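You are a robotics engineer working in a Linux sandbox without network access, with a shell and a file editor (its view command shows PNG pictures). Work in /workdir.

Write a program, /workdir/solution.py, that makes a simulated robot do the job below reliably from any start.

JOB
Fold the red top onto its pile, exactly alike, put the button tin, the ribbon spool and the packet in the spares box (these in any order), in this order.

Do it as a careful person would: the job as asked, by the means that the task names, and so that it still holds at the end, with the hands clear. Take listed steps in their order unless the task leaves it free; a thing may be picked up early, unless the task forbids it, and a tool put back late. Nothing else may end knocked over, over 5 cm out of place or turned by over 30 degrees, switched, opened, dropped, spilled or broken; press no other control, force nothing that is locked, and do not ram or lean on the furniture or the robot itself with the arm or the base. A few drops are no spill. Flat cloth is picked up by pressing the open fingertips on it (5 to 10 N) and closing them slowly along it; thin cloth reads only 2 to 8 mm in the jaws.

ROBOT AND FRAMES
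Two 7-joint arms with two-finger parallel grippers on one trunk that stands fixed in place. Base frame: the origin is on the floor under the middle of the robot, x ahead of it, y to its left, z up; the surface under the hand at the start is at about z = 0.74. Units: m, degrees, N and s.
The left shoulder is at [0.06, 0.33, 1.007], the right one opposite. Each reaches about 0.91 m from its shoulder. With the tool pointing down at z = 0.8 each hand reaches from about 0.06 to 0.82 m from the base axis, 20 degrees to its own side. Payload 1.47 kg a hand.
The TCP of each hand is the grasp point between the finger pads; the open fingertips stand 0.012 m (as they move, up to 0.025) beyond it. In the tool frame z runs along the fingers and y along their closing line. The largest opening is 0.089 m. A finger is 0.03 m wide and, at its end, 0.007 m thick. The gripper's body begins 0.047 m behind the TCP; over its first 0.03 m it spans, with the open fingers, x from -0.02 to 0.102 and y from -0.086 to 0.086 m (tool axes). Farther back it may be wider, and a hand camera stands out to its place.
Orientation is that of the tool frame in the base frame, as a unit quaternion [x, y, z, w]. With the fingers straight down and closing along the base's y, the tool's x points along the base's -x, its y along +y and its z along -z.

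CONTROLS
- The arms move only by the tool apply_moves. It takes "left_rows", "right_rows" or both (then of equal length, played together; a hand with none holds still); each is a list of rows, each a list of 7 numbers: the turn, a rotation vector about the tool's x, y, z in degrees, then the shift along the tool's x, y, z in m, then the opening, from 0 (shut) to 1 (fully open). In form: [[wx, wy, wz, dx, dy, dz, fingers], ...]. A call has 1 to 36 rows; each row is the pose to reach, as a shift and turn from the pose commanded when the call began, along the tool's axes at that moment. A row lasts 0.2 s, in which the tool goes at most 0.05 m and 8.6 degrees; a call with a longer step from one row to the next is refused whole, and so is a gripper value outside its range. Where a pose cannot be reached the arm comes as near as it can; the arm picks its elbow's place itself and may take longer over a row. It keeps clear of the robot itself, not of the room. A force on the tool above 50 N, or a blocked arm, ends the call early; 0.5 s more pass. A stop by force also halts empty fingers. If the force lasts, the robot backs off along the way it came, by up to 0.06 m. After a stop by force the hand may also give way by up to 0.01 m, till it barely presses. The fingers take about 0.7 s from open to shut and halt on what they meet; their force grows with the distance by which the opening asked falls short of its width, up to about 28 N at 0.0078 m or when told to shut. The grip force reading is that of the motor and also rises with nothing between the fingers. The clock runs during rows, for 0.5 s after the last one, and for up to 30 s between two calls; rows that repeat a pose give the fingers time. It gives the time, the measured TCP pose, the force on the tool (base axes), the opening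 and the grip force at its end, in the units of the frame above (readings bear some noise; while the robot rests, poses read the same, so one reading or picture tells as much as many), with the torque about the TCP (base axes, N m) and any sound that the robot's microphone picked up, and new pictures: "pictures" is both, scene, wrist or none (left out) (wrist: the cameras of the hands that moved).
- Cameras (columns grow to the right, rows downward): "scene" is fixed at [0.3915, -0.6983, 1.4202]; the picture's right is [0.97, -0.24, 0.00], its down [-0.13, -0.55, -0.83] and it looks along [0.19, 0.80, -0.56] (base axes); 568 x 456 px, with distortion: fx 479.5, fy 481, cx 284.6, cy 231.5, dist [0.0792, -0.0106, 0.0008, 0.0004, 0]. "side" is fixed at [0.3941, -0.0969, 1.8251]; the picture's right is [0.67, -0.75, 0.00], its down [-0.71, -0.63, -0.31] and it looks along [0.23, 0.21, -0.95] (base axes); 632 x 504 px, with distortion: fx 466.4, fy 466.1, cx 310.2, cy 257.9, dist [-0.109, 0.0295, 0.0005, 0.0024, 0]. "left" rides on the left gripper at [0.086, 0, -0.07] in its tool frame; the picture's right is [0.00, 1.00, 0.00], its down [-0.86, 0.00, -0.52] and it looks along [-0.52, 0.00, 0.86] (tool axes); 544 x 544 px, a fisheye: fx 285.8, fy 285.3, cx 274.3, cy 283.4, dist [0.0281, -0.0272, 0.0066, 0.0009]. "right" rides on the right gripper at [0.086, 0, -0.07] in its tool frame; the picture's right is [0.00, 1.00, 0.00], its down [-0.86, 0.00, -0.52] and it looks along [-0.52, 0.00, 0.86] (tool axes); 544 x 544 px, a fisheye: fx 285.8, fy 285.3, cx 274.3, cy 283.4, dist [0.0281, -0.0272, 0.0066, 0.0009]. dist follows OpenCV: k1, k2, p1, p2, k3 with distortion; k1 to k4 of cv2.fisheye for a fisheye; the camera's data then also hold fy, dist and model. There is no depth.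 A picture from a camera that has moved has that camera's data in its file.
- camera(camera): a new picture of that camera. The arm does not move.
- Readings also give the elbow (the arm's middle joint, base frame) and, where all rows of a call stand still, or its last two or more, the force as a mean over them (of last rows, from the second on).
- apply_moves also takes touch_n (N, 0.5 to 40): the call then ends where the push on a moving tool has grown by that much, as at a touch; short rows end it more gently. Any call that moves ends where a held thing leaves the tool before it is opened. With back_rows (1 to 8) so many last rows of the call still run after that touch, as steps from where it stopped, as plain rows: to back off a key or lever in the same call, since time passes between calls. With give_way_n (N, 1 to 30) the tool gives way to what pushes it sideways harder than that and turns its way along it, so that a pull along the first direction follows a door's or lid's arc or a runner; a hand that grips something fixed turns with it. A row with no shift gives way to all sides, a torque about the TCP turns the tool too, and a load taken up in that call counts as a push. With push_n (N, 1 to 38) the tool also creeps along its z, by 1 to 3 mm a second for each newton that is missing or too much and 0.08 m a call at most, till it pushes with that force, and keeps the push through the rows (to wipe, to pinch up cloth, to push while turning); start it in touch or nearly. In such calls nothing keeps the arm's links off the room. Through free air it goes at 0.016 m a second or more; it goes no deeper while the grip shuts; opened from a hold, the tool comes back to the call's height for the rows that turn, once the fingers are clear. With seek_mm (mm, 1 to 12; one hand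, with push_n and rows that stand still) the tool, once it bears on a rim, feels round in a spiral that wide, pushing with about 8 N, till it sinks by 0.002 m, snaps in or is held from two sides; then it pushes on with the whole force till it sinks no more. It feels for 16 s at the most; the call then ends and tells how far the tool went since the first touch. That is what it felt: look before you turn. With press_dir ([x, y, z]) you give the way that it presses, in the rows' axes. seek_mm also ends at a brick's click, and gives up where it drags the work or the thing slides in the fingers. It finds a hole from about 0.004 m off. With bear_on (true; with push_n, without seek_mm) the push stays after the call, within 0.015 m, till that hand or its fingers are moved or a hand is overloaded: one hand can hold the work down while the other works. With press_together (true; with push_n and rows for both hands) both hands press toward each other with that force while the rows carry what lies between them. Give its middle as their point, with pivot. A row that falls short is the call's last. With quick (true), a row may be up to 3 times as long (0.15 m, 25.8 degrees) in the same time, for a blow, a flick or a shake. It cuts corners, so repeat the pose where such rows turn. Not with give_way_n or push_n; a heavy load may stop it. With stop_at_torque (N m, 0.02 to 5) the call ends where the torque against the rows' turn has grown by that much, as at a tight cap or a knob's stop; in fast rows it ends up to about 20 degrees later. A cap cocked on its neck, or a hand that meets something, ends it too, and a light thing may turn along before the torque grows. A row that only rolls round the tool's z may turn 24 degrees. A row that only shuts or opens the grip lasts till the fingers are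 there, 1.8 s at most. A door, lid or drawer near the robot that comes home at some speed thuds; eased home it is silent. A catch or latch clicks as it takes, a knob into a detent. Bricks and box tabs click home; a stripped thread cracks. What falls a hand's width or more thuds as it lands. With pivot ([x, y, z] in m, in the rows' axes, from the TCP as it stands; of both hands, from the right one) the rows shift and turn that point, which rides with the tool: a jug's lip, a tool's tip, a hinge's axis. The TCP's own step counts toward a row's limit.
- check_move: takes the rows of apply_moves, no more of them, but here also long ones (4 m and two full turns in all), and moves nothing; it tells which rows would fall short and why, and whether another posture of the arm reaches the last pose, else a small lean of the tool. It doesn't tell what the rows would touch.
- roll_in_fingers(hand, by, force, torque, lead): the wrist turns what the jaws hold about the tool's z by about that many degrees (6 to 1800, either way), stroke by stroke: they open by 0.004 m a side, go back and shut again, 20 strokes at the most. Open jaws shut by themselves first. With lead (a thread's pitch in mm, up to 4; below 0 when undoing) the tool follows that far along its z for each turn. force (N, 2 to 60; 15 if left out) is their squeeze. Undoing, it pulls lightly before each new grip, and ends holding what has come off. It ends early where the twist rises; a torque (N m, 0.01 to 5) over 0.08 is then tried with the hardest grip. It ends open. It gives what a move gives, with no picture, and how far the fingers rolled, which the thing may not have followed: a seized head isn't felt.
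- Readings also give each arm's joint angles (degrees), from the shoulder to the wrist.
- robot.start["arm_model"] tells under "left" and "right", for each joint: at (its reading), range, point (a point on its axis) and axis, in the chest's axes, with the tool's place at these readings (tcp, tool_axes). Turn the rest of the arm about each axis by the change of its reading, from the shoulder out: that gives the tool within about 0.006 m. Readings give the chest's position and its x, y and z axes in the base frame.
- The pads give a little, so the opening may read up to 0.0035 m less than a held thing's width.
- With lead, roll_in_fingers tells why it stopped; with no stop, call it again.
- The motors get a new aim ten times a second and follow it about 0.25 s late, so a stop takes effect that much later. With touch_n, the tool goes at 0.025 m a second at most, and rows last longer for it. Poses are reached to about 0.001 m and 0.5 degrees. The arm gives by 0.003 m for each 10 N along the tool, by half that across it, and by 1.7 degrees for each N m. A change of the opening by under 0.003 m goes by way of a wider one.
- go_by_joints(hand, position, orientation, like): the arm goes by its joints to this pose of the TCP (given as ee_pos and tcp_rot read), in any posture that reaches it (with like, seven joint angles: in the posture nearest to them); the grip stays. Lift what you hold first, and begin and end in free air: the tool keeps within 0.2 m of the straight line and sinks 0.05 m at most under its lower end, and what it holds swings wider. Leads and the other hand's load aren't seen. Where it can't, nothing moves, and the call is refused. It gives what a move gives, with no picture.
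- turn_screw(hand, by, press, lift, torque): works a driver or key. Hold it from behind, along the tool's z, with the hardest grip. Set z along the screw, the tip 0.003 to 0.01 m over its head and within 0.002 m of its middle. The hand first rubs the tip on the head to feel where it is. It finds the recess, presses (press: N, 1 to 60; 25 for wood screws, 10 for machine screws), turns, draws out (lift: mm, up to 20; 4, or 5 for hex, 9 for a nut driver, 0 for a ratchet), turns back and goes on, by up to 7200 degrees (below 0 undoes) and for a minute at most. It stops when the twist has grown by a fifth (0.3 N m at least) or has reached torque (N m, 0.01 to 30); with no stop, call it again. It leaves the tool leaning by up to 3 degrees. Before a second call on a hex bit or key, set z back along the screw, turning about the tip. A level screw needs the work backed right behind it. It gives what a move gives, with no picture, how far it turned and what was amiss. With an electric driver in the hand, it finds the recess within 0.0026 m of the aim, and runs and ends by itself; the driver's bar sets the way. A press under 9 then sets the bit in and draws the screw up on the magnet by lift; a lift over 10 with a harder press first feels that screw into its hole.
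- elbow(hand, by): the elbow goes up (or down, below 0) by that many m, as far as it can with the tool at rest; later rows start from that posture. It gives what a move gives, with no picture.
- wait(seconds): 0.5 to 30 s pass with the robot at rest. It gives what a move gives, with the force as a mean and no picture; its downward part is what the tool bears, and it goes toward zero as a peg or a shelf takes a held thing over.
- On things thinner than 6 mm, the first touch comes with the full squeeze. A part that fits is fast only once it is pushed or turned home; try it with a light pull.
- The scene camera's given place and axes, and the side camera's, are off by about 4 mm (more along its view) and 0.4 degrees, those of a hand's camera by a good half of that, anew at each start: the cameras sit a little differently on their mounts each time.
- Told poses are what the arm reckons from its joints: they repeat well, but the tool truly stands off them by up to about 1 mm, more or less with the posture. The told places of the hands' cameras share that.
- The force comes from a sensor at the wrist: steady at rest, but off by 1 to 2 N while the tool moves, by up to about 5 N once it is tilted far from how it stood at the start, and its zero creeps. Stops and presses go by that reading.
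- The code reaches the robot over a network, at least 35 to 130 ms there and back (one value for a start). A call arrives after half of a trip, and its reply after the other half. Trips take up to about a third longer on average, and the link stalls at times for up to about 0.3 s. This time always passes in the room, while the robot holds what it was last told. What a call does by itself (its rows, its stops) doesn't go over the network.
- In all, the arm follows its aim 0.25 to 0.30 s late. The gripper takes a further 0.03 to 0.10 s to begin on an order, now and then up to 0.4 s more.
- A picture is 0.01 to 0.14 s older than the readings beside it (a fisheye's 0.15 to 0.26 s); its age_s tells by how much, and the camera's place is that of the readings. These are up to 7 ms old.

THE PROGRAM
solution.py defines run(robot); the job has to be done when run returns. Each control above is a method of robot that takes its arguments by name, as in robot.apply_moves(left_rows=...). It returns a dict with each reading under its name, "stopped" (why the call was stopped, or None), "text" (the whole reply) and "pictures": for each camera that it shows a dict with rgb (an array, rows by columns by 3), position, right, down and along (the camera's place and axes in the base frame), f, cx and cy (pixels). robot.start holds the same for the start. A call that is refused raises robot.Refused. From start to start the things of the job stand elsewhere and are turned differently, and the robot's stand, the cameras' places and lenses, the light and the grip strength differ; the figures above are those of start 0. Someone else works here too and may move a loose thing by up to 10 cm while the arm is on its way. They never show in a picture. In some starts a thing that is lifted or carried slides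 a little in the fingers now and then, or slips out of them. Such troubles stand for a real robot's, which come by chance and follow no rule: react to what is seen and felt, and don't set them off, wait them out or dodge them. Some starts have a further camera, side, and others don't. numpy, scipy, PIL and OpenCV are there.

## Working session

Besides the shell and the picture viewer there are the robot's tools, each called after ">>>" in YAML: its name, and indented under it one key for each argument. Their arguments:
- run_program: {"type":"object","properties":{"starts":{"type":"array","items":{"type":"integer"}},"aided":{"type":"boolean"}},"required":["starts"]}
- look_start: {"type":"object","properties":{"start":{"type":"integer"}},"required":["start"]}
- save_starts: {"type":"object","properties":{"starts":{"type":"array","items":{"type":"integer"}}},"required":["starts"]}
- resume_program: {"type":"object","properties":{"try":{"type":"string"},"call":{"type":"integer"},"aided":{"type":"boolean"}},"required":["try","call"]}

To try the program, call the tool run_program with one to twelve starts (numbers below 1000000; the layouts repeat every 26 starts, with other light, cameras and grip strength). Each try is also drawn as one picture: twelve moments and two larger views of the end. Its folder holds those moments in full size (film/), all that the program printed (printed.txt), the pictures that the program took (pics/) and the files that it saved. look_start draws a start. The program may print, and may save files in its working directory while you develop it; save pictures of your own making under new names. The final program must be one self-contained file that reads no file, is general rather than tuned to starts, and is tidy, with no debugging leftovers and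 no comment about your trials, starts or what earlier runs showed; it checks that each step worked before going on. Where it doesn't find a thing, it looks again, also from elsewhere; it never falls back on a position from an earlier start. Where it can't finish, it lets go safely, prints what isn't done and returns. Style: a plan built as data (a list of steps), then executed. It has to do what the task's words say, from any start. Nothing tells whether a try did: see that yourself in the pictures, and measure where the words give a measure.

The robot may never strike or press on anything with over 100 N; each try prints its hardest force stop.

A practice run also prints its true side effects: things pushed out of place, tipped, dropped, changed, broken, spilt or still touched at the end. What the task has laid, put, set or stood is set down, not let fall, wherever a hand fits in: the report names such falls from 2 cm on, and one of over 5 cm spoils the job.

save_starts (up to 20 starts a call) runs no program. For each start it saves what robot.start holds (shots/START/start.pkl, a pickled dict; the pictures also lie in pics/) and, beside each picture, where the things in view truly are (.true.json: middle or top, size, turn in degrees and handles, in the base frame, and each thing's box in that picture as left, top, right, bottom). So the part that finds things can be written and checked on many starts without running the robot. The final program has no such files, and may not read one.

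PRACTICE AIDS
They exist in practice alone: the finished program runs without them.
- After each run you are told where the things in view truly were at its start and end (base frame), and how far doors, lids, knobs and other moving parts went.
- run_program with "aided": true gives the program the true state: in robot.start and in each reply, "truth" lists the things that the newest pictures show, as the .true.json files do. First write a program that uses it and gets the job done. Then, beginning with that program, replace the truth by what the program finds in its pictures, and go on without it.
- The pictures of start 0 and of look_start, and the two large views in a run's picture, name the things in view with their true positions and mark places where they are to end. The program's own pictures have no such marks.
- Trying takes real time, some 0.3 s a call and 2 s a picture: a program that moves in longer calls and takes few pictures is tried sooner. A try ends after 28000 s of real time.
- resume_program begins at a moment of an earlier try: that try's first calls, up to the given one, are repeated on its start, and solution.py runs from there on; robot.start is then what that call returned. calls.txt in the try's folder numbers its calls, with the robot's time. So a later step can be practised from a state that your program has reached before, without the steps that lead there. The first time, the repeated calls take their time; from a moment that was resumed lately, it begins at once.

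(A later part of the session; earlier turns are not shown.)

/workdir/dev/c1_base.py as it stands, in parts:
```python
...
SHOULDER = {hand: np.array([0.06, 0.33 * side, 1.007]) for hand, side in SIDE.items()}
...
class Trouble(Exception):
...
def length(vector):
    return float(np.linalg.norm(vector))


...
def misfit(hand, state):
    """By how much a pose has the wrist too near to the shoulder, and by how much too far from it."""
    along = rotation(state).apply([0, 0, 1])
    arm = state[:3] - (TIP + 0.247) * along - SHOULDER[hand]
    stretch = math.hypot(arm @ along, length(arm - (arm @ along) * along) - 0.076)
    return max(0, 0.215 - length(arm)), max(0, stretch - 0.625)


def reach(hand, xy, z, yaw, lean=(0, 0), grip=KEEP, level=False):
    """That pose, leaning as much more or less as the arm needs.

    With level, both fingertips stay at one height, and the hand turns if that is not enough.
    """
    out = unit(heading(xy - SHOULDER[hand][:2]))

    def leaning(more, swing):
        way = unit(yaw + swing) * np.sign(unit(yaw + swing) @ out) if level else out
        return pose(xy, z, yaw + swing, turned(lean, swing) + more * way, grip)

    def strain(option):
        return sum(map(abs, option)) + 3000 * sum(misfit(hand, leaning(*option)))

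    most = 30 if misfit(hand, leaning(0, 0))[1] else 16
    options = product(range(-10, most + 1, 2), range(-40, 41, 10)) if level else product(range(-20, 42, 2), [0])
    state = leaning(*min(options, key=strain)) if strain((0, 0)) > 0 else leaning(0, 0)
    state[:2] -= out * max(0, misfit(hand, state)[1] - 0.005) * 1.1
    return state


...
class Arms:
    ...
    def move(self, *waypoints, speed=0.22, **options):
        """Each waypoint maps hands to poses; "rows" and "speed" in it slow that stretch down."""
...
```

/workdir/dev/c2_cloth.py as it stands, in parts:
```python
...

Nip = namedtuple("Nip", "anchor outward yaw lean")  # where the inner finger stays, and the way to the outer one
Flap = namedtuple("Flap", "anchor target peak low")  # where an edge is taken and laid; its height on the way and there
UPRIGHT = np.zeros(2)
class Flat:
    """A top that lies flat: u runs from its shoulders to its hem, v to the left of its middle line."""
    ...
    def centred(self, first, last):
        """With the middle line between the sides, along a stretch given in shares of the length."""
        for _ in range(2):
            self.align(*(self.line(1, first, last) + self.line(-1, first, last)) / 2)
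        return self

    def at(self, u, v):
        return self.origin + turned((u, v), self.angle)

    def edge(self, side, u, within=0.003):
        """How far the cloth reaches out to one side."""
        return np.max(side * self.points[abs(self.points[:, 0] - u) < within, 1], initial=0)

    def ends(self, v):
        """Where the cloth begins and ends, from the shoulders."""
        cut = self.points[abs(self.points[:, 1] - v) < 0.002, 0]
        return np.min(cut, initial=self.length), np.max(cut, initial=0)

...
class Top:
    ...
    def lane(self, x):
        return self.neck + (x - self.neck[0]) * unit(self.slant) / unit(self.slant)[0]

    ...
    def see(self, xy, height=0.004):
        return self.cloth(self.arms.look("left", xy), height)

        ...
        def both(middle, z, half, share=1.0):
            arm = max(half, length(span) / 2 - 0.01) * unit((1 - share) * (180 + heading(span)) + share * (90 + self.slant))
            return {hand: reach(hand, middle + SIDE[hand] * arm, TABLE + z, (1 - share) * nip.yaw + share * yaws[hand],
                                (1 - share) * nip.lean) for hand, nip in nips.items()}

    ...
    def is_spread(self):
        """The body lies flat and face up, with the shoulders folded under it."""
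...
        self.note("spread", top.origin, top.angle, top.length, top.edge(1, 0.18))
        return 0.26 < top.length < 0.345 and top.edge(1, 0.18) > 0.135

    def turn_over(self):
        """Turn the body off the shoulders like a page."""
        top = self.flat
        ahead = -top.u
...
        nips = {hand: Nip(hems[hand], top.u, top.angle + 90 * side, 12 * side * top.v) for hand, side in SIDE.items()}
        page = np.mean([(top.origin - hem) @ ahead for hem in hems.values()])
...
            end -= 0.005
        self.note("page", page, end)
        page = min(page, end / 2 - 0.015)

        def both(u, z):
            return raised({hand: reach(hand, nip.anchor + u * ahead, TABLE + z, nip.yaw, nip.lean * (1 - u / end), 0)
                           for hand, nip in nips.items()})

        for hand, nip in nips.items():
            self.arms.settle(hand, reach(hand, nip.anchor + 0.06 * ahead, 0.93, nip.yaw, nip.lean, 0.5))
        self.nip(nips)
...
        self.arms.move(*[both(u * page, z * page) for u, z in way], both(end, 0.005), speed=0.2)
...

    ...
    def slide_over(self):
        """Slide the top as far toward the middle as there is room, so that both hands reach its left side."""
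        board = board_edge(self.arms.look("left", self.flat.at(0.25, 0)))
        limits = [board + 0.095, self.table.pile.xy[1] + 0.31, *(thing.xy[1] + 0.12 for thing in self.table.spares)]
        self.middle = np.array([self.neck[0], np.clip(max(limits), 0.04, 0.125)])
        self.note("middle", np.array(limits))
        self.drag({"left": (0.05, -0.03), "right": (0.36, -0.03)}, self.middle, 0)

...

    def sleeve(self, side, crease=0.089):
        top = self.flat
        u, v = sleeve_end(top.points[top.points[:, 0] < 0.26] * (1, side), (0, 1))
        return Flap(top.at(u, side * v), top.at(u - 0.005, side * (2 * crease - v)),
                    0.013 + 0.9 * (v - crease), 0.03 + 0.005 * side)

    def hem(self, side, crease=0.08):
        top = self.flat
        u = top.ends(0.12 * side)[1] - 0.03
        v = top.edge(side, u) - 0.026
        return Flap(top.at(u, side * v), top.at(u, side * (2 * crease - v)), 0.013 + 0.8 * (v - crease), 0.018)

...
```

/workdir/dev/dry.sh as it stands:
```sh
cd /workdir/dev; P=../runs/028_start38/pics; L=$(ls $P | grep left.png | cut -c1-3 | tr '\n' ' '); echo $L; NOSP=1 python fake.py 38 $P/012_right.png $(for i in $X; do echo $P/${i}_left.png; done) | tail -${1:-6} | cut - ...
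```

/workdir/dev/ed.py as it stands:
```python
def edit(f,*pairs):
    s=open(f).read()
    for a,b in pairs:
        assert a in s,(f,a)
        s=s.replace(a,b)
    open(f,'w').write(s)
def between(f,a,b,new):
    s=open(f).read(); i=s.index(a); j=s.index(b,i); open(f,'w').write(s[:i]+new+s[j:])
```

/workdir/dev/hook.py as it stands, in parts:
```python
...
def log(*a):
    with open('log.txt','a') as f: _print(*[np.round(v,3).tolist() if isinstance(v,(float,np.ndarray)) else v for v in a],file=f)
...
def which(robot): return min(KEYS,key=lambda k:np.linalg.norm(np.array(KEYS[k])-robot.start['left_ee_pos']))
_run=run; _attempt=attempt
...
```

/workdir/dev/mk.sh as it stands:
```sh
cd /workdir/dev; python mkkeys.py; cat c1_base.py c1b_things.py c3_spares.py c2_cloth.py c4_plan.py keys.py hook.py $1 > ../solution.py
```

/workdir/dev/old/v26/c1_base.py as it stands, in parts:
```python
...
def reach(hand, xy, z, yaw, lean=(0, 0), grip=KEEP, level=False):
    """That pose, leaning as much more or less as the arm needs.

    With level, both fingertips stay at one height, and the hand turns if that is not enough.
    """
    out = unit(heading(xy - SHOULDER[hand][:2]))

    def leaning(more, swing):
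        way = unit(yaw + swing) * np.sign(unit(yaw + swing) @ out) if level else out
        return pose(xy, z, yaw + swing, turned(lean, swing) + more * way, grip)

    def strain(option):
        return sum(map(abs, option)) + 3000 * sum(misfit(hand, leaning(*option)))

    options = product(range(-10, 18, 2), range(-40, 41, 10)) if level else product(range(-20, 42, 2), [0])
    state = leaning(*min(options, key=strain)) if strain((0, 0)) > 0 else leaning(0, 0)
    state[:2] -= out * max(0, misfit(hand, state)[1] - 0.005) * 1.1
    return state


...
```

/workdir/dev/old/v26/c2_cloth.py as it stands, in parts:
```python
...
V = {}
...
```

View /workdir/dev/b.png

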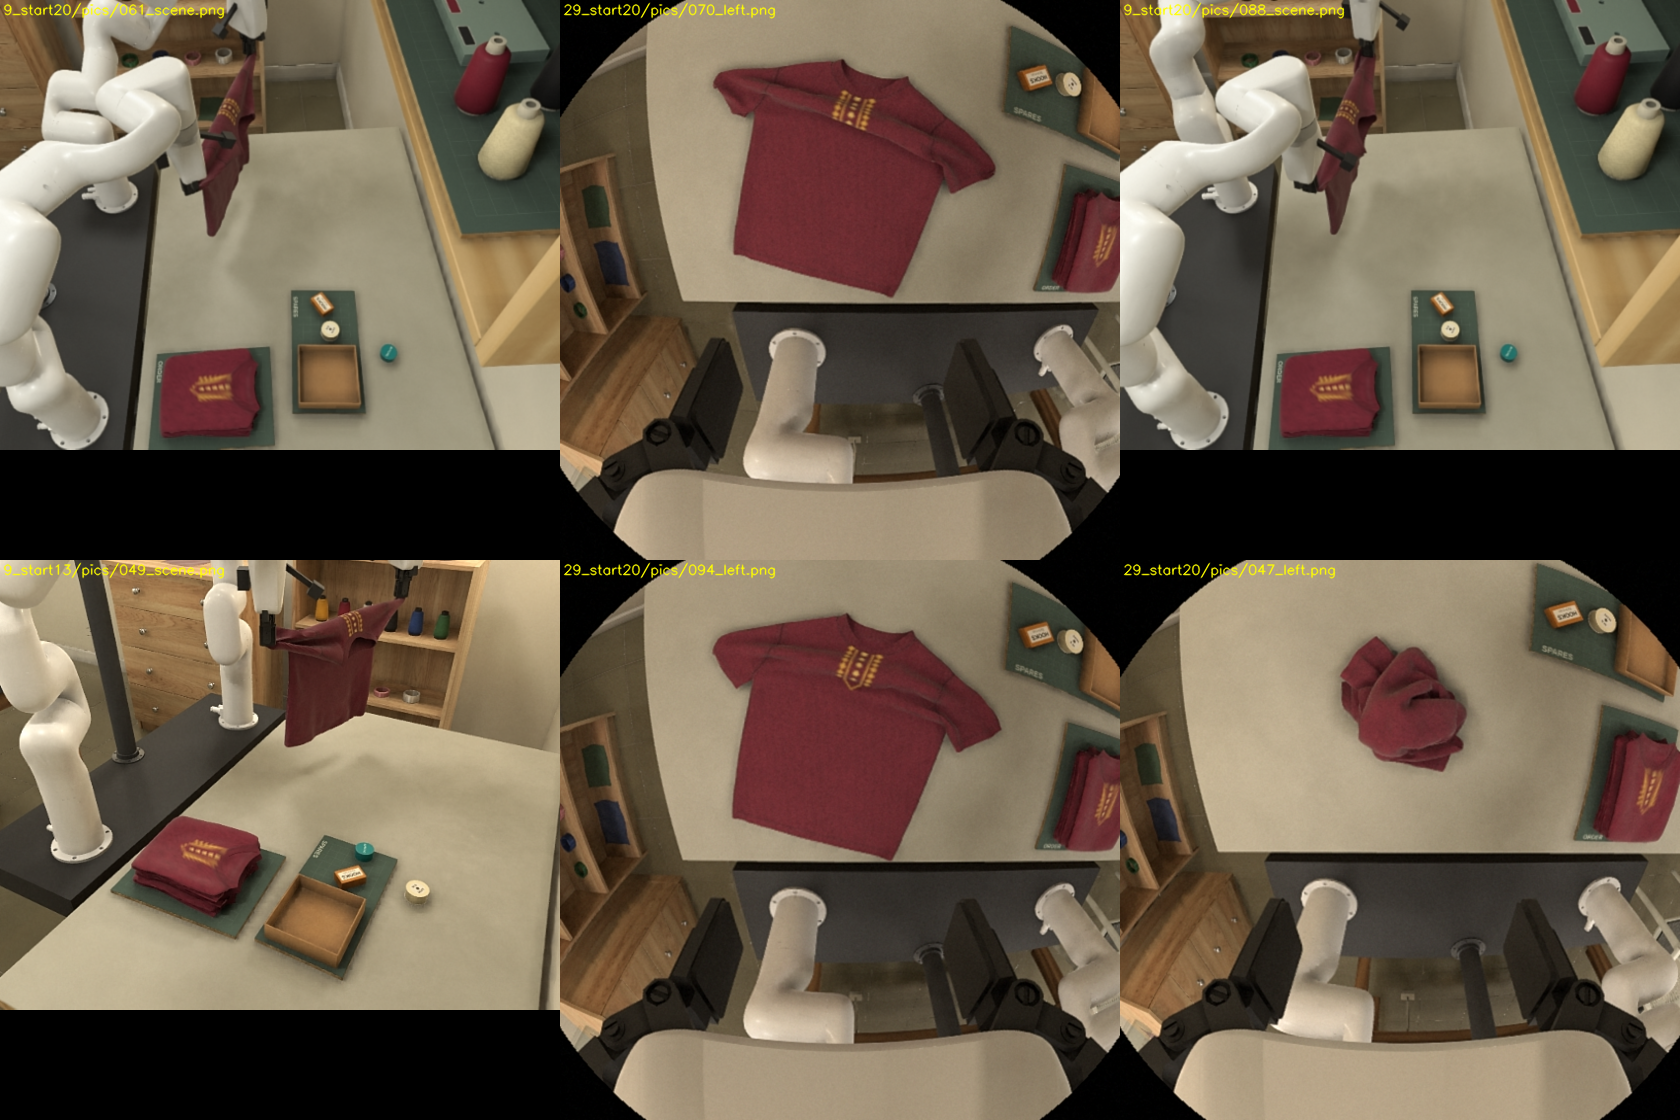

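```bash
cd /workdir/dev && python t_on.py 029 | cut -d'|' -f1,3 | sed 's/first.*|//' ; python - <<'EOF'
from ed import *
edit('c1_base.py',('''    most = 30 if misfit(hand, leaning(0, 0))[1] else 16
    options = product(range(-10, most + 1, 2), range(-40, 41, 10)) if level''','''    options = product(range(-10, 18, 2), range(-40, 41, 10)) if level'''))
f='c2_cloth.py'
edit(f,('''        """The body lies flat and face up, with the shoulders folded under it."""
        top = self.flat = Flat(self.see(self.lane(0.42)), 180 + self.slant).centred(0.45, 0.85)''','''        """The body lies flat and face up; the shoulders may be folded under it."""
        top = self.flat = Flat(self.see(self.lane(0.42)), 180 + self.slant).centred(0.53, 0.87)'''),
("0.26 < top.length < 0.345 and","top.length > 0.26 and"),
('''        """Turn the body off the shoulders like a page."""''','''        """Turn the body off the shoulders like a page; if they lie open, hang the top by its hem and draw it down."""'''),
('''        way = [(0.1, 0.2), (0.45, 0.62), (1, 0.82), (1.6, 0.55)]
        self.arms.move(*[both(u * page, z * page) for u, z in way], both(end, 0.005), speed=0.2)
''','''        if top.length < V['open']:
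            way = page * np.array([(0.1, 0.2), (0.45, 0.62), (1, 0.82), (1.6, 0.55)])
        else:
            way = [(0.04, 0.1), (0.12, 0.3), (0.1, 0.46), (0.02, 0.46), (0.06, 0.41), (0.15, 0.33), (0.34, 0.15), (0.48, 0.06)]
        self.arms.move(*[both(u, z) for u, z in way], both(end, 0.005), speed=0.2)
'''),
("np.array([self.neck[0], np.clip(max(limits), 0.04, 0.125)])","np.array([max(self.near + 0.01, 0.228), np.clip(max(limits), V['bench'], 0.125)])"),
('''    def sleeve(self, side, crease=0.089):
        top = self.flat
''','''    def sleeve(self, side):
        top, crease = self.flat, V['screase']
'''),
('''    def hem(self, side, crease=0.08):
        top = self.flat
        u = top.ends(0.12 * side)[1] - 0.03
        v = top.edge(side, u) - 0.026
''','''    def hem(self, side):
        """The side seam, as near to the hem as the right hand reaches with ease."""
        top, crease = self.flat, V['hcrease']
        u = top.ends(0.12 * side)[1] - V['back']
        while length(top.at(u, 0.125 * side) - SHOULDER["right"][:2]) > V['far']:
            u -= 0.005
        v = top.edge(side, u) - V['bite']
'''),("Nip = named","V = {}\nNip = named"))
EOF
cat > e24.py <<'EOF'
V.update(open=0.345,bench=0.03,screase=0.092,hcrease=0.086,back=0.03,far=0.758,bite=0.024)
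VAR={46:dict(open=0),11:dict(open=0),4:dict(open=0,bench=0.0),29:dict(bench=0.0),33:dict(bench=0,bite=0.02),8:dict(far=0.74),22:dict(far=0.74,bite=0.02),9:dict(back=0.05),16:dict(back=0.05,bite=0.02)}
_plan=plan
def plan(arms): return _plan(arms)[:-3]
def main(robot):
    s=which(robot); V.update(VAR.get(s,{})); log(s); _run(robot)
EOF
sh mk.sh e24.py; X="014 037 057 069 078 081 091 091 091 100 111 112 124" sh dry.sh 40 | grep -E "shut|PRINT|Error"
```

```text
1  sq0.90 ext [-117  115  -96   99] sl4.6 print [9 6] 1.5 584
13  sq0.89 ext [-112  116  -99   85] sl0.7 print [ 17 -10] 1.9 606
20 first [(0.04, (0.9)), (0.029, (0.67))] 
22  sq0.88 ext [-152  107  -93   95] sl3.6 print [0 8] -10.7 657
24  sq0.91 ext [-113  115  -87  103] sl5.5 print [ 9 22] 3.6 604
3  sq0.93 ext [-116  106  -82   96] sl1.0 print [13  9] 4.9 633
34  sq0.89 ext [-119  123  -87  100] sl3.8 print [23 12] -2.6 657
35  sq0.93 ext [-122  104  -90   93] sl1.2 print [ 2 10] 3.2 599
37  sq0.92 ext [-115  107  -97  102] sl4.2 print [3 7] 8.0 624
38  sq0.91 ext [-117  107  -96  101] sl4.7 print [ 0 14] 2.3 575
42  sq0.91 ext [-117  104  -91  101] sl0.3 print [0 5] -3.2 538
7  sq0.92 ext [-108  116  -85  100] sl2.4 print [19 15] 1.3 575
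[shut] 26/0 l:[0.323,-0.086,0.747] y162 l[19,-6] Fz0 w4.5 j0 r:[0.481,-0.008,0.747] y125 l[-12,16] Fz0 w4.5 j0
[shut] 61/0 l:[0.245,0.254,0.747] y235 l[-11,-16] Fz0 w4.5 j0 r:[0.229,0.016,0.746] y85 l[1,12] Fz0 w4.5 j0
[shut] 95/1 l:[0.372,-0.058,0.743] y175 l[0,0] Fz0 w4.5 j0 r:[0.644,-0.022,0.743] y175 l[0,0] Fz0 w4.5 j0
[shut] 133/1 l:[0.381,0.245,0.743] y179 l[0,0] Fz0 w4.5 j0 r:[0.646,0.167,0.746] y209 l[14,8] Fz0 w4.5 j0
PRINT All done.
```

```bash
cd /workdir/dev; ls; cat e24.py; wc -l c*.py; cat c2_cloth.py
```

```text
a.png
b.png
bite.py
c1_base.py
c1b_things.py
c2_cloth.py
c3_spares.py
c4_plan.py
crop.py
dg.sh
dig.py
dry.sh
e21.py
e22.py
e23.py
e24.py
ed.py
fake.py
fin.py
final.py
geo.py
hem.py
hem0.py
hook.py
keys.py
kin.py
lib.py
log.txt
mk.sh
mkkeys.py
mont.py
old
ov.py
piles.py
sc.py
show.py
t_board.py
t_col.py
t_feat.py
t_feat2.py
t_feat3.py
t_heap.py
t_on.py
t_pile.py
t_things.py
x1.py
V.update(open=0.345,bench=0.03,screase=0.092,hcrease=0.086,back=0.03,far=0.758,bite=0.024)
VAR={46:dict(open=0),11:dict(open=0),4:dict(open=0,bench=0.0),29:dict(bench=0.0),33:dict(bench=0,bite=0.02),8:dict(far=0.74),22:dict(far=0.74,bite=0.02),9:dict(back=0.05),16:dict(back=0.05,bite=0.02)}
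_plan=plan
def plan(arms): return _plan(arms)[:-3]
def main(robot):
    s=which(robot); V.update(VAR.get(s,{})); log(s); _run(robot)
  317 c1_base.py
  111 c1b_things.py
  398 c2_cloth.py
  184 c3_spares.py
   53 c4_plan.py
    5 crop.py
 1068 total


# ---------------------------------------------------------------- the red top

V = {}
Nip = namedtuple("Nip", "anchor outward yaw lean")  # where the inner finger stays, and the way to the outer one
Flap = namedtuple("Flap", "anchor target peak low")  # where an edge is taken and laid; its height on the way and there
UPRIGHT = np.zeros(2)


class Flat:
    """A top that lies flat: u runs from its shoulders to its hem, v to the left of its middle line."""

    def __init__(self, patch, angle=0):
        self.patch, self.origin, self.angle = patch, patch.mean(0), angle
        self.align(0, 0)

    def align(self, slope, shift):
        """Move the middle line, and measure the cloth along it."""
        self.origin = self.origin + shift * unit(self.angle + 90)
        self.angle += math.degrees(math.atan(slope))
        self.u, self.v = unit(self.angle), unit(self.angle + 90)
        u, v = (self.patch - self.origin) @ self.u, (self.patch - self.origin) @ self.v
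        if abs(v).min() > 0.01:
            raise Trouble("the red top doesn't lie straight")
        neck, hem = np.percentile(u[abs(v) < 0.08], [0, 100])
        self.origin, self.length, self.points = self.origin + neck * self.u, hem - neck, np.c_[u - neck, v]

    def centred(self, first, last):
        """With the middle line between the sides, along a stretch given in shares of the length."""
        for _ in range(2):
            self.align(*(self.line(1, first, last) + self.line(-1, first, last)) / 2)
        return self

    def at(self, u, v):
        return self.origin + turned((u, v), self.angle)

    def edge(self, side, u, within=0.003):
        """How far the cloth reaches out to one side."""
        return np.max(side * self.points[abs(self.points[:, 0] - u) < within, 1], initial=0)

    def ends(self, v):
        """Where the cloth begins and ends, from the shoulders."""
        cut = self.points[abs(self.points[:, 1] - v) < 0.002, 0]
        return np.min(cut, initial=self.length), np.max(cut, initial=0)

    def line(self, side, first, last):
        """Slope and offset of one side's edge."""
        cuts = self.length * np.linspace(first, last, 12)
        return np.polyfit(cuts, [side * self.edge(side, u) for u in cuts], 1)

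    def collar(self):
        """The middle of the notch that the collar makes in the outline, and its depth."""
        cuts = np.arange(-0.11, 0.11, 0.002)
        outline = np.minimum([self.ends(v)[0] for v in cuts], 0.06)

        def depth(pair):
            return outline[pair[0] + 8:pair[1] - 7].mean() - outline[list(pair)].mean()

        pair = max(((middle - half, middle + half) for middle in range(42, 69) for half in range(21, 30)), key=depth)
        return cuts[list(pair)].mean(), depth(pair)


def sleeve_end(points, way):
    """The middle of a sleeve, a finger's bite from its end."""
    return points[abs(points @ way - (points @ way).max() + 0.033) < 0.003].mean(0)


class Top:
    """The steps that take the red top from a heap to its pile. Each check measures the top for the next step."""

    def __init__(self, arms, table):
        self.arms, self.table = arms, table
        self.heap = self.near = self.neck = self.slant = self.middle = self.flat = self.packet = self.grown = None
        self.misses = 0

    def note(self, *a):
        pass

    def survey(self):
        """Find the pile, and choose a lane on the table whose far end both hands reach."""
        self.arms.park()
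        self.table.find_pile()
        picture = self.arms.look("left", (0.45, 0.25))
        self.near, left = table_edges(picture)
        self.neck = np.array([max(self.near + 0.01, 0.255), min(left - 0.28, 0.28)])
        self.slant = heading((0.6, 0.1 - self.neck[1]))
        self.heap = self.cloth(picture).mean(0)
        self.note("lane", self.near, left, self.neck, self.slant)

    def is_found(self):
        return self.heap is not None and self.table.find_all()

    def lane(self, x):
        return self.neck + (x - self.neck[0]) * unit(self.slant) / unit(self.slant)[0]

    def needs(self, xy, margin=0.0):
        """Whether places lie where the top is going to be handled."""
        width = np.interp((xy - self.neck) @ unit(self.slant), (0.4, 0.5), (0.29, 0.195))
        return (((xy - self.neck) @ unit(self.slant - 90) < width + margin)
                | (np.linalg.norm(xy - self.heap, axis=-1) < 0.17 + margin))

    def cloth(self, picture, height=0.004):
        """The places that the top covers, by this picture or else by others."""
        for picture in chain([picture], self.table.views()):
            for patch in red_patches(picture, TABLE + height):
                if length(patch.mean(0) - self.table.pile.xy) > 0.2:
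                    return patch
        raise Trouble("the red top isn't in view")

    def see(self, xy, height=0.004):
        return self.cloth(self.arms.look("left", xy), height)

    def nip(self, nips, opening=0.5, height=0.004, least=0.001):
        """Press the open fingertips on the cloth and draw the outer one up to the inner one; deeper after a miss."""
        arms, gap = self.arms, opening * JAW / 2
        down = {hand: reach(hand, nip.anchor + nip.outward * (gap - 0.008 * self.misses), TABLE + height,
                            nip.yaw, nip.lean, opening, level=True) for hand, nip in nips.items()}
        above = {hand: reach(hand, state[:2], TABLE + 0.14, state[3], state[4:6], opening) for hand, state in down.items()}
        shut = {hand: pose(down[hand][:2] - gap * turned(nip.outward, down[hand][3] - nip.yaw), grip=0)
                for hand, nip in nips.items()}
        arms.move(above, raised(down, 0.016), {**raised(down), "rows": 2})
        arms.move({"rows": 3, **{hand: pose() for hand in nips}}, {"rows": 5, **shut}, push_n=6)
        self.note("shut")
        self.misses = self.misses + 1 if min(map(arms.width, nips)) < least else 0
        if self.misses:
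            self.release({hand: nip.outward for hand, nip in nips.items()}, 0.015)
            raise Trouble("the fingers caught too little cloth")

    def release(self, ways, sweep, lift=0.004, opening=0.35):
        """Open with the inner finger still, stroke the pinched edge out flat, and rise."""
        start, gap = {hand: self.arms.state[hand] for hand in ways}, opening * JAW / 2

        def away(distance, rise):
            return {hand: reach(hand, state[:2] + ways[hand] * distance, state[2] + rise, state[3], state[4:6], opening)
                    for hand, state in start.items()}

        self.note("release")
        self.arms.move(away(0, 0), {**away(gap + sweep, lift), "rows": 3}, away(gap + sweep, 0.1))

    def spread(self):
        """Hang the top between the hands by its sleeve ends and draw it down onto the table."""
        arms, hang = self.arms, self.lane(0.42)
        outward = {hand: unit(self.slant + 90 * side) for hand, side in SIDE.items()}
        patch = self.cloth(arms.look("left", self.heap - (0.06, 0)))
        if np.ptp(patch @ outward["left"]) > 0.36:
            nips = {hand: Nip(sleeve_end(patch, way), way, 180 + self.slant, UPRIGHT) for hand, way in outward.items()}
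            yaws = {hand: 180 + self.slant for hand in HANDS}
        else:
            near, far = heap_ends(patch)
            line = heading(far - near)
            nips = {"left": Nip(near + turned((0.032, 0.013), line), unit(line + 225), line + 135, 20 * unit(line - 45)),
                    "right": Nip(far + turned((-0.032, 0.01), line), unit(line + 8), line + 98, 20 * unit(line + 98))}
            yaws = {"left": 60 + self.slant, "right": 220 + self.slant}
        span = nips["right"].anchor - nips["left"].anchor
        centre = nips["left"].anchor + span / 2

        def both(middle, z, half, share=1.0):
            arm = max(half, length(span) / 2 - 0.01) * unit((1 - share) * (180 + heading(span)) + share * (90 + self.slant))
            return {hand: reach(hand, middle + SIDE[hand] * arm, TABLE + z, (1 - share) * nip.yaw + share * yaws[hand],
                                (1 - share) * nip.lean) for hand, nip in nips.items()}

        def pull():
            return (arms.force("right") - arms.force("left"))[1]

        for hand, nip in nips.items():
            arms.settle(hand, reach(hand, nip.anchor + 0.03 * nip.outward + (0, 0.1 * SIDE[hand]), 0.95, nip.yaw, nip.lean, 0.5))
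        self.note("ready", arms.reading["left_joint angles"])
        self.nip(nips)
        arms.move(both(centre, 0.12, 0.11, 0.05), both(centre, 0.26, 0.15, 0.3),
                  both((centre + hang) / 2, 0.38, 0.18, 0.75), both(hang, 0.4, 0.2))
        slack = min(pull(), 2)
        for half in np.arange(0.212, 0.27, 0.006):
            arms.move(both(hang, 0.4, half))
            if pull() > slack + 2.5:
                break
        self.note("taut", half, slack, pull(), "scene")
        hem = self.lane(self.near - 0.155 * unit(self.slant)[1])
        way = [(-0.02, 0.36), (-0.02, 0.31), (0.06, 0.24), (0.18, 0.12), (0.275, 0.06), (0.305, 0.008)]
        arms.move(*[both(hem + u * unit(self.slant), z, half - 0.004) for u, z in way], speed=0.2)
        self.release(outward, 0.025, 0.01)

    def is_spread(self):
        """The body lies flat and face up; the shoulders may be folded under it."""
        top = self.flat = Flat(self.see(self.lane(0.42)), 180 + self.slant).centred(0.53, 0.87)
        self.note("spread", top.origin, top.angle, top.length, top.edge(1, 0.18))
        return top.length > 0.26 and top.edge(1, 0.18) > 0.135

    def turn_over(self):
        """Turn the body off the shoulders like a page; if they lie open, hang the top by its hem and draw it down."""
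        top = self.flat
        ahead = -top.u
        hems = {hand: top.at(top.ends(-0.115 * side)[1] - 0.02, -0.125 * side) for hand, side in SIDE.items()}
        nips = {hand: Nip(hems[hand], top.u, top.angle + 90 * side, 12 * side * top.v) for hand, side in SIDE.items()}
        page = np.mean([(top.origin - hem) @ ahead for hem in hems.values()])
        end = page + max(page, 0.275) + 0.045
        while max(length(hem + end * ahead - SHOULDER[hand][:2]) for hand, hem in hems.items()) > 0.85:
            end -= 0.005
        self.note("page", page, end)
        page = min(page, end / 2 - 0.015)

        def both(u, z):
            return raised({hand: reach(hand, nip.anchor + u * ahead, TABLE + z, nip.yaw, nip.lean * (1 - u / end), 0)
                           for hand, nip in nips.items()})

        for hand, nip in nips.items():
            self.arms.settle(hand, reach(hand, nip.anchor + 0.06 * ahead, 0.93, nip.yaw, nip.lean, 0.5))
        self.nip(nips)
        if top.length < V['open']:
            way = page * np.array([(0.1, 0.2), (0.45, 0.62), (1, 0.82), (1.6, 0.55)])
        else:
            way = [(0.04, 0.1), (0.12, 0.3), (0.1, 0.46), (0.02, 0.46), (0.06, 0.41), (0.15, 0.33), (0.34, 0.15), (0.48, 0.06)]
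        self.arms.move(*[both(u, z) for u, z in way], both(end, 0.005), speed=0.2)
        self.release({hand: ahead for hand in HANDS}, 0.04, 0.015)

    def is_face_down(self, x=0.62):
        top = self.flat = Flat(self.see(self.lane(x)), self.slant).centred(0.55, 0.85)
        top.align(0, top.collar()[0])
        self.note("turned", top.origin, top.angle, top.length, top.collar()[1], top.edge(1, 0.3), top.edge(-1, 0.1, 0.1), top.edge(1, 0.1, 0.1))
        return top.length > 0.32 and min(top.edge(side, 0.08, 0.08) for side in (-1, 1)) > 0.18

    def drag(self, presses, neck, angle):
        """Slide the flat top till its collar lies at a place; each hand presses on it at its (u, v)."""
        def place(origin, turn):
            return {hand: reach(hand, origin + turned(presses[hand], turn), TABLE + 0.005,
                                180 + turn - 25 * side, grip=0.9, level=True) for hand, side in SIDE.items()}

        down = place(self.flat.origin, self.flat.angle)
        self.arms.move({"left": raised(down, 0.1)["left"]}, raised(down, 0.1), raised(down, 0.016), {**raised(down), "rows": 2})
        self.arms.move({**raised(down), "rows": 3}, raised(place(neck, angle)), speed=0.1, push_n=4)
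        self.flat.origin, self.flat.angle = neck, angle
        self.note("slid")
        self.arms.lift_off()

    def draw_near(self):
        self.drag({hand: (self.flat.ends(0.105 * side)[0] + 0.018, 0.105 * side) for hand, side in SIDE.items()},
                  self.neck, self.slant)

    def is_near(self):
        return self.is_face_down(0.5) and length(self.flat.origin - self.neck) < 0.06

    def smooth(self):
        """Pull out a pleat or a tucked collar: drag the top away by its hem, and back by its shoulders."""
        if self.flat.length < 0.416 or self.flat.collar()[1] < 0.007:
            self.drag({hand: (self.flat.length - 0.06, 0.105 * side) for hand, side in SIDE.items()},
                      self.lane(0.41), self.slant)
            if self.is_face_down():
                self.draw_near()

    def slide_over(self):
        """Slide the top as far toward the middle as there is room, so that both hands reach its left side."""
        board = board_edge(self.arms.look("left", self.flat.at(0.25, 0)))
        limits = [board + 0.095, self.table.pile.xy[1] + 0.31, *(thing.xy[1] + 0.12 for thing in self.table.spares)]
        self.middle = np.array([max(self.near + 0.01, 0.228), np.clip(max(limits), V['bench'], 0.125)])
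        self.note("middle", np.array(limits))
        self.drag({"left": (0.05, -0.03), "right": (0.36, -0.03)}, self.middle, 0)

    def is_in_middle(self):
        return self.is_side_in(SIDE["right"]) and length(self.flat.origin - self.middle) < 0.05

    def fold_in(self, side, flaps, sweep):
        """Turn one side of the top inward, by the flap given for each hand; the right hand finishes first."""
        arms, outward, yaw = self.arms, side * self.flat.v, 180 + self.flat.angle

        def over(hand, share, drop=0.0, lean=0):
            anchor, target, peak, low = flaps[hand]
            return reach(hand, anchor + share * (target - anchor), TABLE + peak + drop * (low - peak), yaw, lean * outward)

        arms.move({"left": reach("left", flaps["left"].anchor, 0.9, yaw, grip=0.5)})
        self.nip({hand: Nip(flap.anchor, outward, yaw, UPRIGHT) for hand, flap in flaps.items()})
        arms.move(*[{hand: over(hand, share) for hand in flaps} for share in (0.4, 0.56)])
        if "right" in flaps:
            arms.move({"left": over("left", 0.85, 0.55), "right": over("right", 1, 1)})
            self.release({"right": -outward}, 0.015)
            arms.move({"right": parked("right")})
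        arms.move({"left": over("left", 1, 1, 38)})
        self.release({"left": -outward}, sweep)

    def sleeve(self, side):
        top, crease = self.flat, V['screase']
        u, v = sleeve_end(top.points[top.points[:, 0] < 0.26] * (1, side), (0, 1))
        return Flap(top.at(u, side * v), top.at(u - 0.005, side * (2 * crease - v)),
                    0.013 + 0.9 * (v - crease), 0.03 + 0.005 * side)

    def hem(self, side):
        """The side seam, as near to the hem as the right hand reaches with ease."""
        top, crease = self.flat, V['hcrease']
        u = top.ends(0.12 * side)[1] - V['back']
        while length(top.at(u, 0.125 * side) - SHOULDER["right"][:2]) > V['far']:
            u -= 0.005
        v = top.edge(side, u) - V['bite']
        return Flap(top.at(u, side * v), top.at(u, side * (2 * crease - v)), 0.013 + 0.8 * (v - crease), 0.018)

    def fold_side(self, side):
        """Lay a sleeve across the back, and with it the corner of the hem."""
        self.fold_in(side, {"left": self.sleeve(side), "right": self.hem(side)} if self.hem_corner(side)[1] > 0.125
                     else {"left": self.sleeve(side)}, 0.02)

    def is_side_in(self, side):
        top = self.flat = Flat(self.see(self.flat.at(0.25, 0), 0.008), self.flat.angle)
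        if side < 0:
            width = top.edge(1, 0.25) + top.edge(-1, 0.25)
            top.align(*top.line(1, 0.55, 0.85) - (0, min(0.155, width - 0.08)))
            top.align(0, top.collar()[0])
        else:
            top.centred(0.14, 0.48)
        self.note("side", top.origin, top.angle, np.array(top.collar()), np.array([[top.edge(s, u, 0.01) for u in (0.06, 0.13, 0.2, 0.3, 0.38)] for s in (-1, 1)]))
        return top.length > 0.33 and top.edge(side, 0.09, 0.09) < 0.125

    def hem_corner(self, side):
        top = self.flat
        return farthest(top.points[top.points[:, 0] > top.length - 0.12] * (1, side), unit(80))

    def fold_corner(self, side):
        """Bring in the corner of the hem if it still sticks out."""
        top, (u, v) = self.flat, self.hem_corner(side)
        if v > 0.1:
            target = top.at(top.length - 0.045, side * np.interp(v, (0.095, 0.15), (0.078, 0.054)))
            anchor = top.at(u - 0.033, side * (min(v, top.edge(side, u - 0.033) + 0.006) - 0.034))
            self.fold_in(side, {"left": Flap(anchor, target, 0.013 + 0.3 * v, 0.02)}, 0.012)

    def is_corner_in(self, side):
        return self.is_side_in(side) and self.hem_corner(side)[1] < 0.118

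    def abreast(self, middle, z, angle, apart, grip=KEEP):
        """Both hands side by side, leaning toward each other, their fingers closing along the heading."""
        left = unit(angle + 90)
        return {hand: reach(hand, middle + apart * side * left, z, 180 + 90 * side + angle, -12 * side * left, grip)
                for hand, side in SIDE.items()}

    def nip_end(self, middle, angle, apart, opening, least, pitch=0):
        """Take the far end of the folded cloth with both hands."""
        ahead, left = unit(angle), unit(angle + 90)
        above = self.abreast(middle, 0.95, angle, apart + 0.05, opening)
        self.arms.move({"left": above["left"]})
        self.arms.settle("right", above["right"])
        self.nip({hand: Nip(middle + apart * side * left, ahead, 180 + 90 * side + angle, pitch * ahead - 12 * side * left)
                  for hand, side in SIDE.items()}, opening, 0.005, least)

    def halve(self):
        """Lay the hem over onto the shoulders."""
        top, bite, fold = self.flat, 0.03, 0.2
        right, left = (top.edge(side, top.length - 0.035) for side in (-1, 1))
        middle, apart = (left - right) / 2, max(0.052, (left + right) / 2 - 0.022)
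        hem = np.median([top.ends(middle + v)[1] for v in (-0.04, 0, 0.04)])
        flap = hem - bite - fold
        self.nip_end(top.at(hem - bite, middle), top.angle, apart, 0.5, 0.002)
        way = [(0.2 * flap, 0.75 * flap), (0.012 - 0.15 * flap, 0.8 * flap), (0.012 - 0.85 * flap, 0.035), (0.012 - flap, 0.014)]
        self.arms.move(*[self.abreast(top.at(fold + u, 0), TABLE + 0.012 + z, top.angle, min(apart, 0.064)) for u, z in way],
                       speed=0.15)
        self.release({hand: -top.u for hand in HANDS}, 0.02)

    def is_halved(self):
        self.packet = Flat(self.see(self.flat.at(0.2, 0), 0.014), self.flat.angle)
        return self.packet.length < 0.28

    def stack(self):
        """Hang the packet by its fold and draw it down onto the pile, which turns its front up."""
        self.table.find_pile()
        arms, pile, top, drop = self.arms, self.table.pile, self.packet, 0.203
        end = np.median([top.ends(v)[1] for v in (-0.05, 0, 0.05)])
        right, left = (top.edge(side, end - 0.03) for side in (-1, 1))
        fold, apart = top.at(end, (left - right) / 2), max(0.052, (left + right) / 2 - 0.022)
        front = fold - self.flat.at(0, self.flat.collar()[0] / 2)
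        angle, ahead = heading(front), unit(pile.angle)
        self.note("packet", length(front), top.length, angle - top.angle, left + right)
        self.nip_end(fold - 0.045 * unit(angle), angle, apart, 0.7, 0.004, -6)
        lift = [(0.07, TABLE + 0.06), (0.145, TABLE + 0.85 * drop), (0.145, pile.level + drop + 0.04)]
        arms.move(*[self.abreast(fold - back * unit(angle), z, angle, apart) for back, z in lift], speed=0.18)
        self.note("hang", "scene")
        goal = pile.xy - 0.5 * (length(front) - 0.205) * ahead + (0.004, -0.002)
        arms.move(self.abreast(goal + 0.15 * ahead, pile.level + drop + 0.035, pile.angle, apart), speed=0.2)
        way = [(0.15, drop - 0.012), (0.085, drop - 0.03), (0.008, drop - 0.095), (-0.056, 0.042), (-0.073, 0.028)]
        arms.move(*[self.abreast(goal + x * ahead, pile.level + z, pile.angle, apart) for x, z in way], speed=0.12)
        self.release({hand: -ahead for hand in HANDS}, 0.022)
        arms.move({"left": pose((0.42, 0.05), 1.02, 220, UPRIGHT), "right": reach("right", pile.xy - (0, 0.05), 1.0, 130)})

    def is_stacked(self):
        """The pile has grown, and its print shows on top."""
        pile, self.grown = self.table.pile, self.table.view_pile(self.table.pile.xy)
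        self.note("end", "scene", self.grown.level - pile.level, len(self.grown.pattern))
        self.note("offset", self.grown.xy - pile.xy, pile.outside(self.grown.patch - pile.xy, pile.angle).max(), squareness(self.grown.patch))
        return self.grown.level > pile.level + 0.012 and len(self.grown.pattern) > len(pile.pattern) / 2

    def pat(self):
        """Pat down the middle of the packet and the corners by which it was held."""
        pile = self.table.pile
        for *place, height in [(0.02, 0, 0.02), (-0.085, 0.05, 0.022), (-0.085, -0.05, 0.022)]:
            down = {"right": reach("right", pile.xy + turned(place, pile.angle), pile.level + height, 180 + pile.angle,
                                   grip=0.55, level=True)}
            self.arms.move(raised(down, 0.06), raised(down, 0.02))
            self.arms.move(raised(down), touch_n=8)
            self.note("pat")
            self.arms.move(raised(down, 0.06))

    def is_neat(self):
        pile = self.table.pile
        return self.is_stacked() and pile.outside(self.grown.patch - pile.xy, pile.angle).max() < 0.03
```

```bash
cd /workdir/dev; cat c4_plan.py; cat hook.py; cat mk.sh; cat final.py
```

```text
# ---------------------------------------------------------------- the plan

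Step = namedtuple("Step", "what act check arguments", defaults=[()])
TRIES = 4


def plan(arms):
    table = Table(arms)
    top = Top(arms, table)
    return [
        Step("find the red top, its pile and the spares", top.survey, top.is_found),
        Step("make room for folding", table.clear, table.is_clear, [top.needs]),
        Step("spread the top out", top.spread, top.is_spread),
        Step("turn it face down", top.turn_over, top.is_face_down),
        Step("draw it near", top.draw_near, top.is_near),
        Step("smooth it", top.smooth, top.is_near),
        Step("fold in the right side", top.fold_side, top.is_side_in, [SIDE["right"]]),
        Step("bring in the right corner", top.fold_corner, top.is_corner_in, [SIDE["right"]]),
        Step("slide the top to the middle", top.slide_over, top.is_in_middle),
        Step("fold in the left side", top.fold_side, top.is_side_in, [SIDE["left"]]),
        Step("bring in the left corner", top.fold_corner, top.is_corner_in, [SIDE["left"]]),
        Step("fold the top in half", top.halve, top.is_halved),
        Step("lay it on its pile", top.stack, top.is_stacked),
        Step("pat it flat", top.pat, top.is_neat),
        *[Step(f"put the {thing.name} in the spares box", table.put_away, table.is_boxed, [thing]) for thing in table.spares],
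    ]


def attempt(arms, step, action):
    """Run a step's action or check; after trouble, let go safely."""
    try:
        return action(*step.arguments)
    except (Trouble, arms.robot.Refused, ValueError, IndexError) as trouble:
        print(f"{step.what}: {trouble}")
        arms.let_go()
        return False


def run(robot):
    """Do the steps in order. Where a check fails, go on after the last step whose check still holds."""
    arms = Arms(robot)
    steps = plan(arms)
    tries, done = [0] * len(steps), 0
    while done < len(steps) and tries[done] < TRIES:
        tries[done] += 1
        attempt(arms, steps[done], steps[done].act)
        done += 1
        while done > 0 and not attempt(arms, steps[done - 1], steps[done - 1].check):
            done -= 1
    arms.let_go()
    print("Not done: " + "; ".join(step.what for step in steps[done:]) if steps[done:] else "All done.")
import time, traceback
def log(*a):
    with open('log.txt','a') as f: _print(*[np.round(v,3).tolist() if isinstance(v,(float,np.ndarray)) else v for v in a],file=f)
class Spy:
    def __init__(s,robot): s.r=robot; s.truth=robot.start.get('truth'); s.start=robot.start; s.Refused=robot.Refused; s.fresh=False; s.t0=time.time(); s.text=''
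    def __getattr__(s,name):
        def call(**k):
            r=getattr(s.r,name)(**k)
            if r.get('truth'): s.truth=r['truth']; s.fresh|=name=='camera'
            if name=='apply_moves':
                t=[l for l in r['text'].split('\n') if l.strip() and not l.startswith(('left_','right_','chest','time'))]
                t=' '.join(t)
                if 'reach' in t or 'short' in t or (r['stopped'] and 'as was asked' not in t): log('   TEXT',t[:260],r['left_joint angles'],r['right_joint angles'])
            return r
        return call
def note(self,tag,*a):
    A=self.arms; S=A.robot; r=A.reading
    for cam in ('scene','side'):
        if any(isinstance(x,str) and x==cam for x in a): S.camera(camera=cam)
    log(f"[{tag}] {r['time']:.0f}/{time.time()-S.t0:.0f}",*[f"{h[0]}:{np.round(A.state[h][:3],3).tolist()} y{A.state[h][3]:.0f} l{np.round(A.state[h][4:6]).astype(int).tolist()} Fz{A.force(h)[2]:.0f} w{A.width(h)*1000:.1f} j{r[h+'_joint angles'][2]:.0f}".replace(', ',',') for h in HANDS if A.width(h)<0.08],*a)
    if S.fresh:
        S.fresh=False; o=[]
        for t in S.truth:
            if isinstance(self,Table):
                for th in [self.box,*self.spares]:
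                    if th.name==t['name'] and 'centre' in t and th.xy is not None and getattr(th,'score',None) is not None:
                        o.append(f"{th.name[-4:]} {th.score:.2f} {np.round((th.xy-t['centre'][:2])*1000).astype(int)}"+(f"a{wrap(th.angle-t['yaw'],90):.0f}" if len(th.size)>1 else '')+(f" t{t['tilt']}" if t['tilt'] else '')); th.score=None
            elif t['name']=='red top': log('   top',str(t['own_corners']).replace(' ',''),'neck',t['neck'],'open',t['lies_open'],'z',t['top_z']); tag=='end' and log('   corners',t['corners'],t['centre'])
        if o: log('   ',' | '.join(o))
Top.note=Table.note=note
def which(robot): return min(KEYS,key=lambda k:np.linalg.norm(np.array(KEYS[k])-robot.start['left_ee_pos']))
_run=run; _attempt=attempt
def attempt(arms,step,action):
    r=_attempt(arms,step,action)
    if action==step.check and not r: log('TROUBLE check failed:',step.what)
    return r
_print=print
def print(*a): _print(*a); log('PRINT',*a)
def run(robot):
    try: main(Spy(robot))
    except Exception: log(traceback.format_exc()[-400:]); print('failed')
_move=Arms.move
def move(self,*w,**k):
    try: return _move(self,*w,**k)
    except Trouble as e:
        r=self.reading; log('   MOVE TROUBLE',e,*[(h,np.round(w[-1][h],3).tolist(),np.round(self.state[h],3).tolist(),r[h+'_joint angles'],r[h+'_wrist_force']) for h in HANDS if h in w[-1]]); raise
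Arms.move=move
cd /workdir/dev; python mkkeys.py; cat c1_base.py c1b_things.py c3_spares.py c2_cloth.py c4_plan.py keys.py hook.py $1 > ../solution.py
import re,ast,sys
s=''.join(open('/workdir/dev/'+f).read() for f in ('c1_base.py','c1b_things.py','c3_spares.py','c2_cloth.py','c4_plan.py'))
s=s.replace("    def note(self, *a):\n        pass\n\n","")
s=''.join(l for l in s.splitlines(True) if not re.match(r'\s*(self\.note\(|self\.score =)',l))
assert 'note(' not in s and 'V[' not in s and '.score' not in s
ast.parse(s)
open('/workdir/solution.py','w').write(s)
print(len(s.splitlines()),'lines; longest',max(map(len,s.splitlines())))
```

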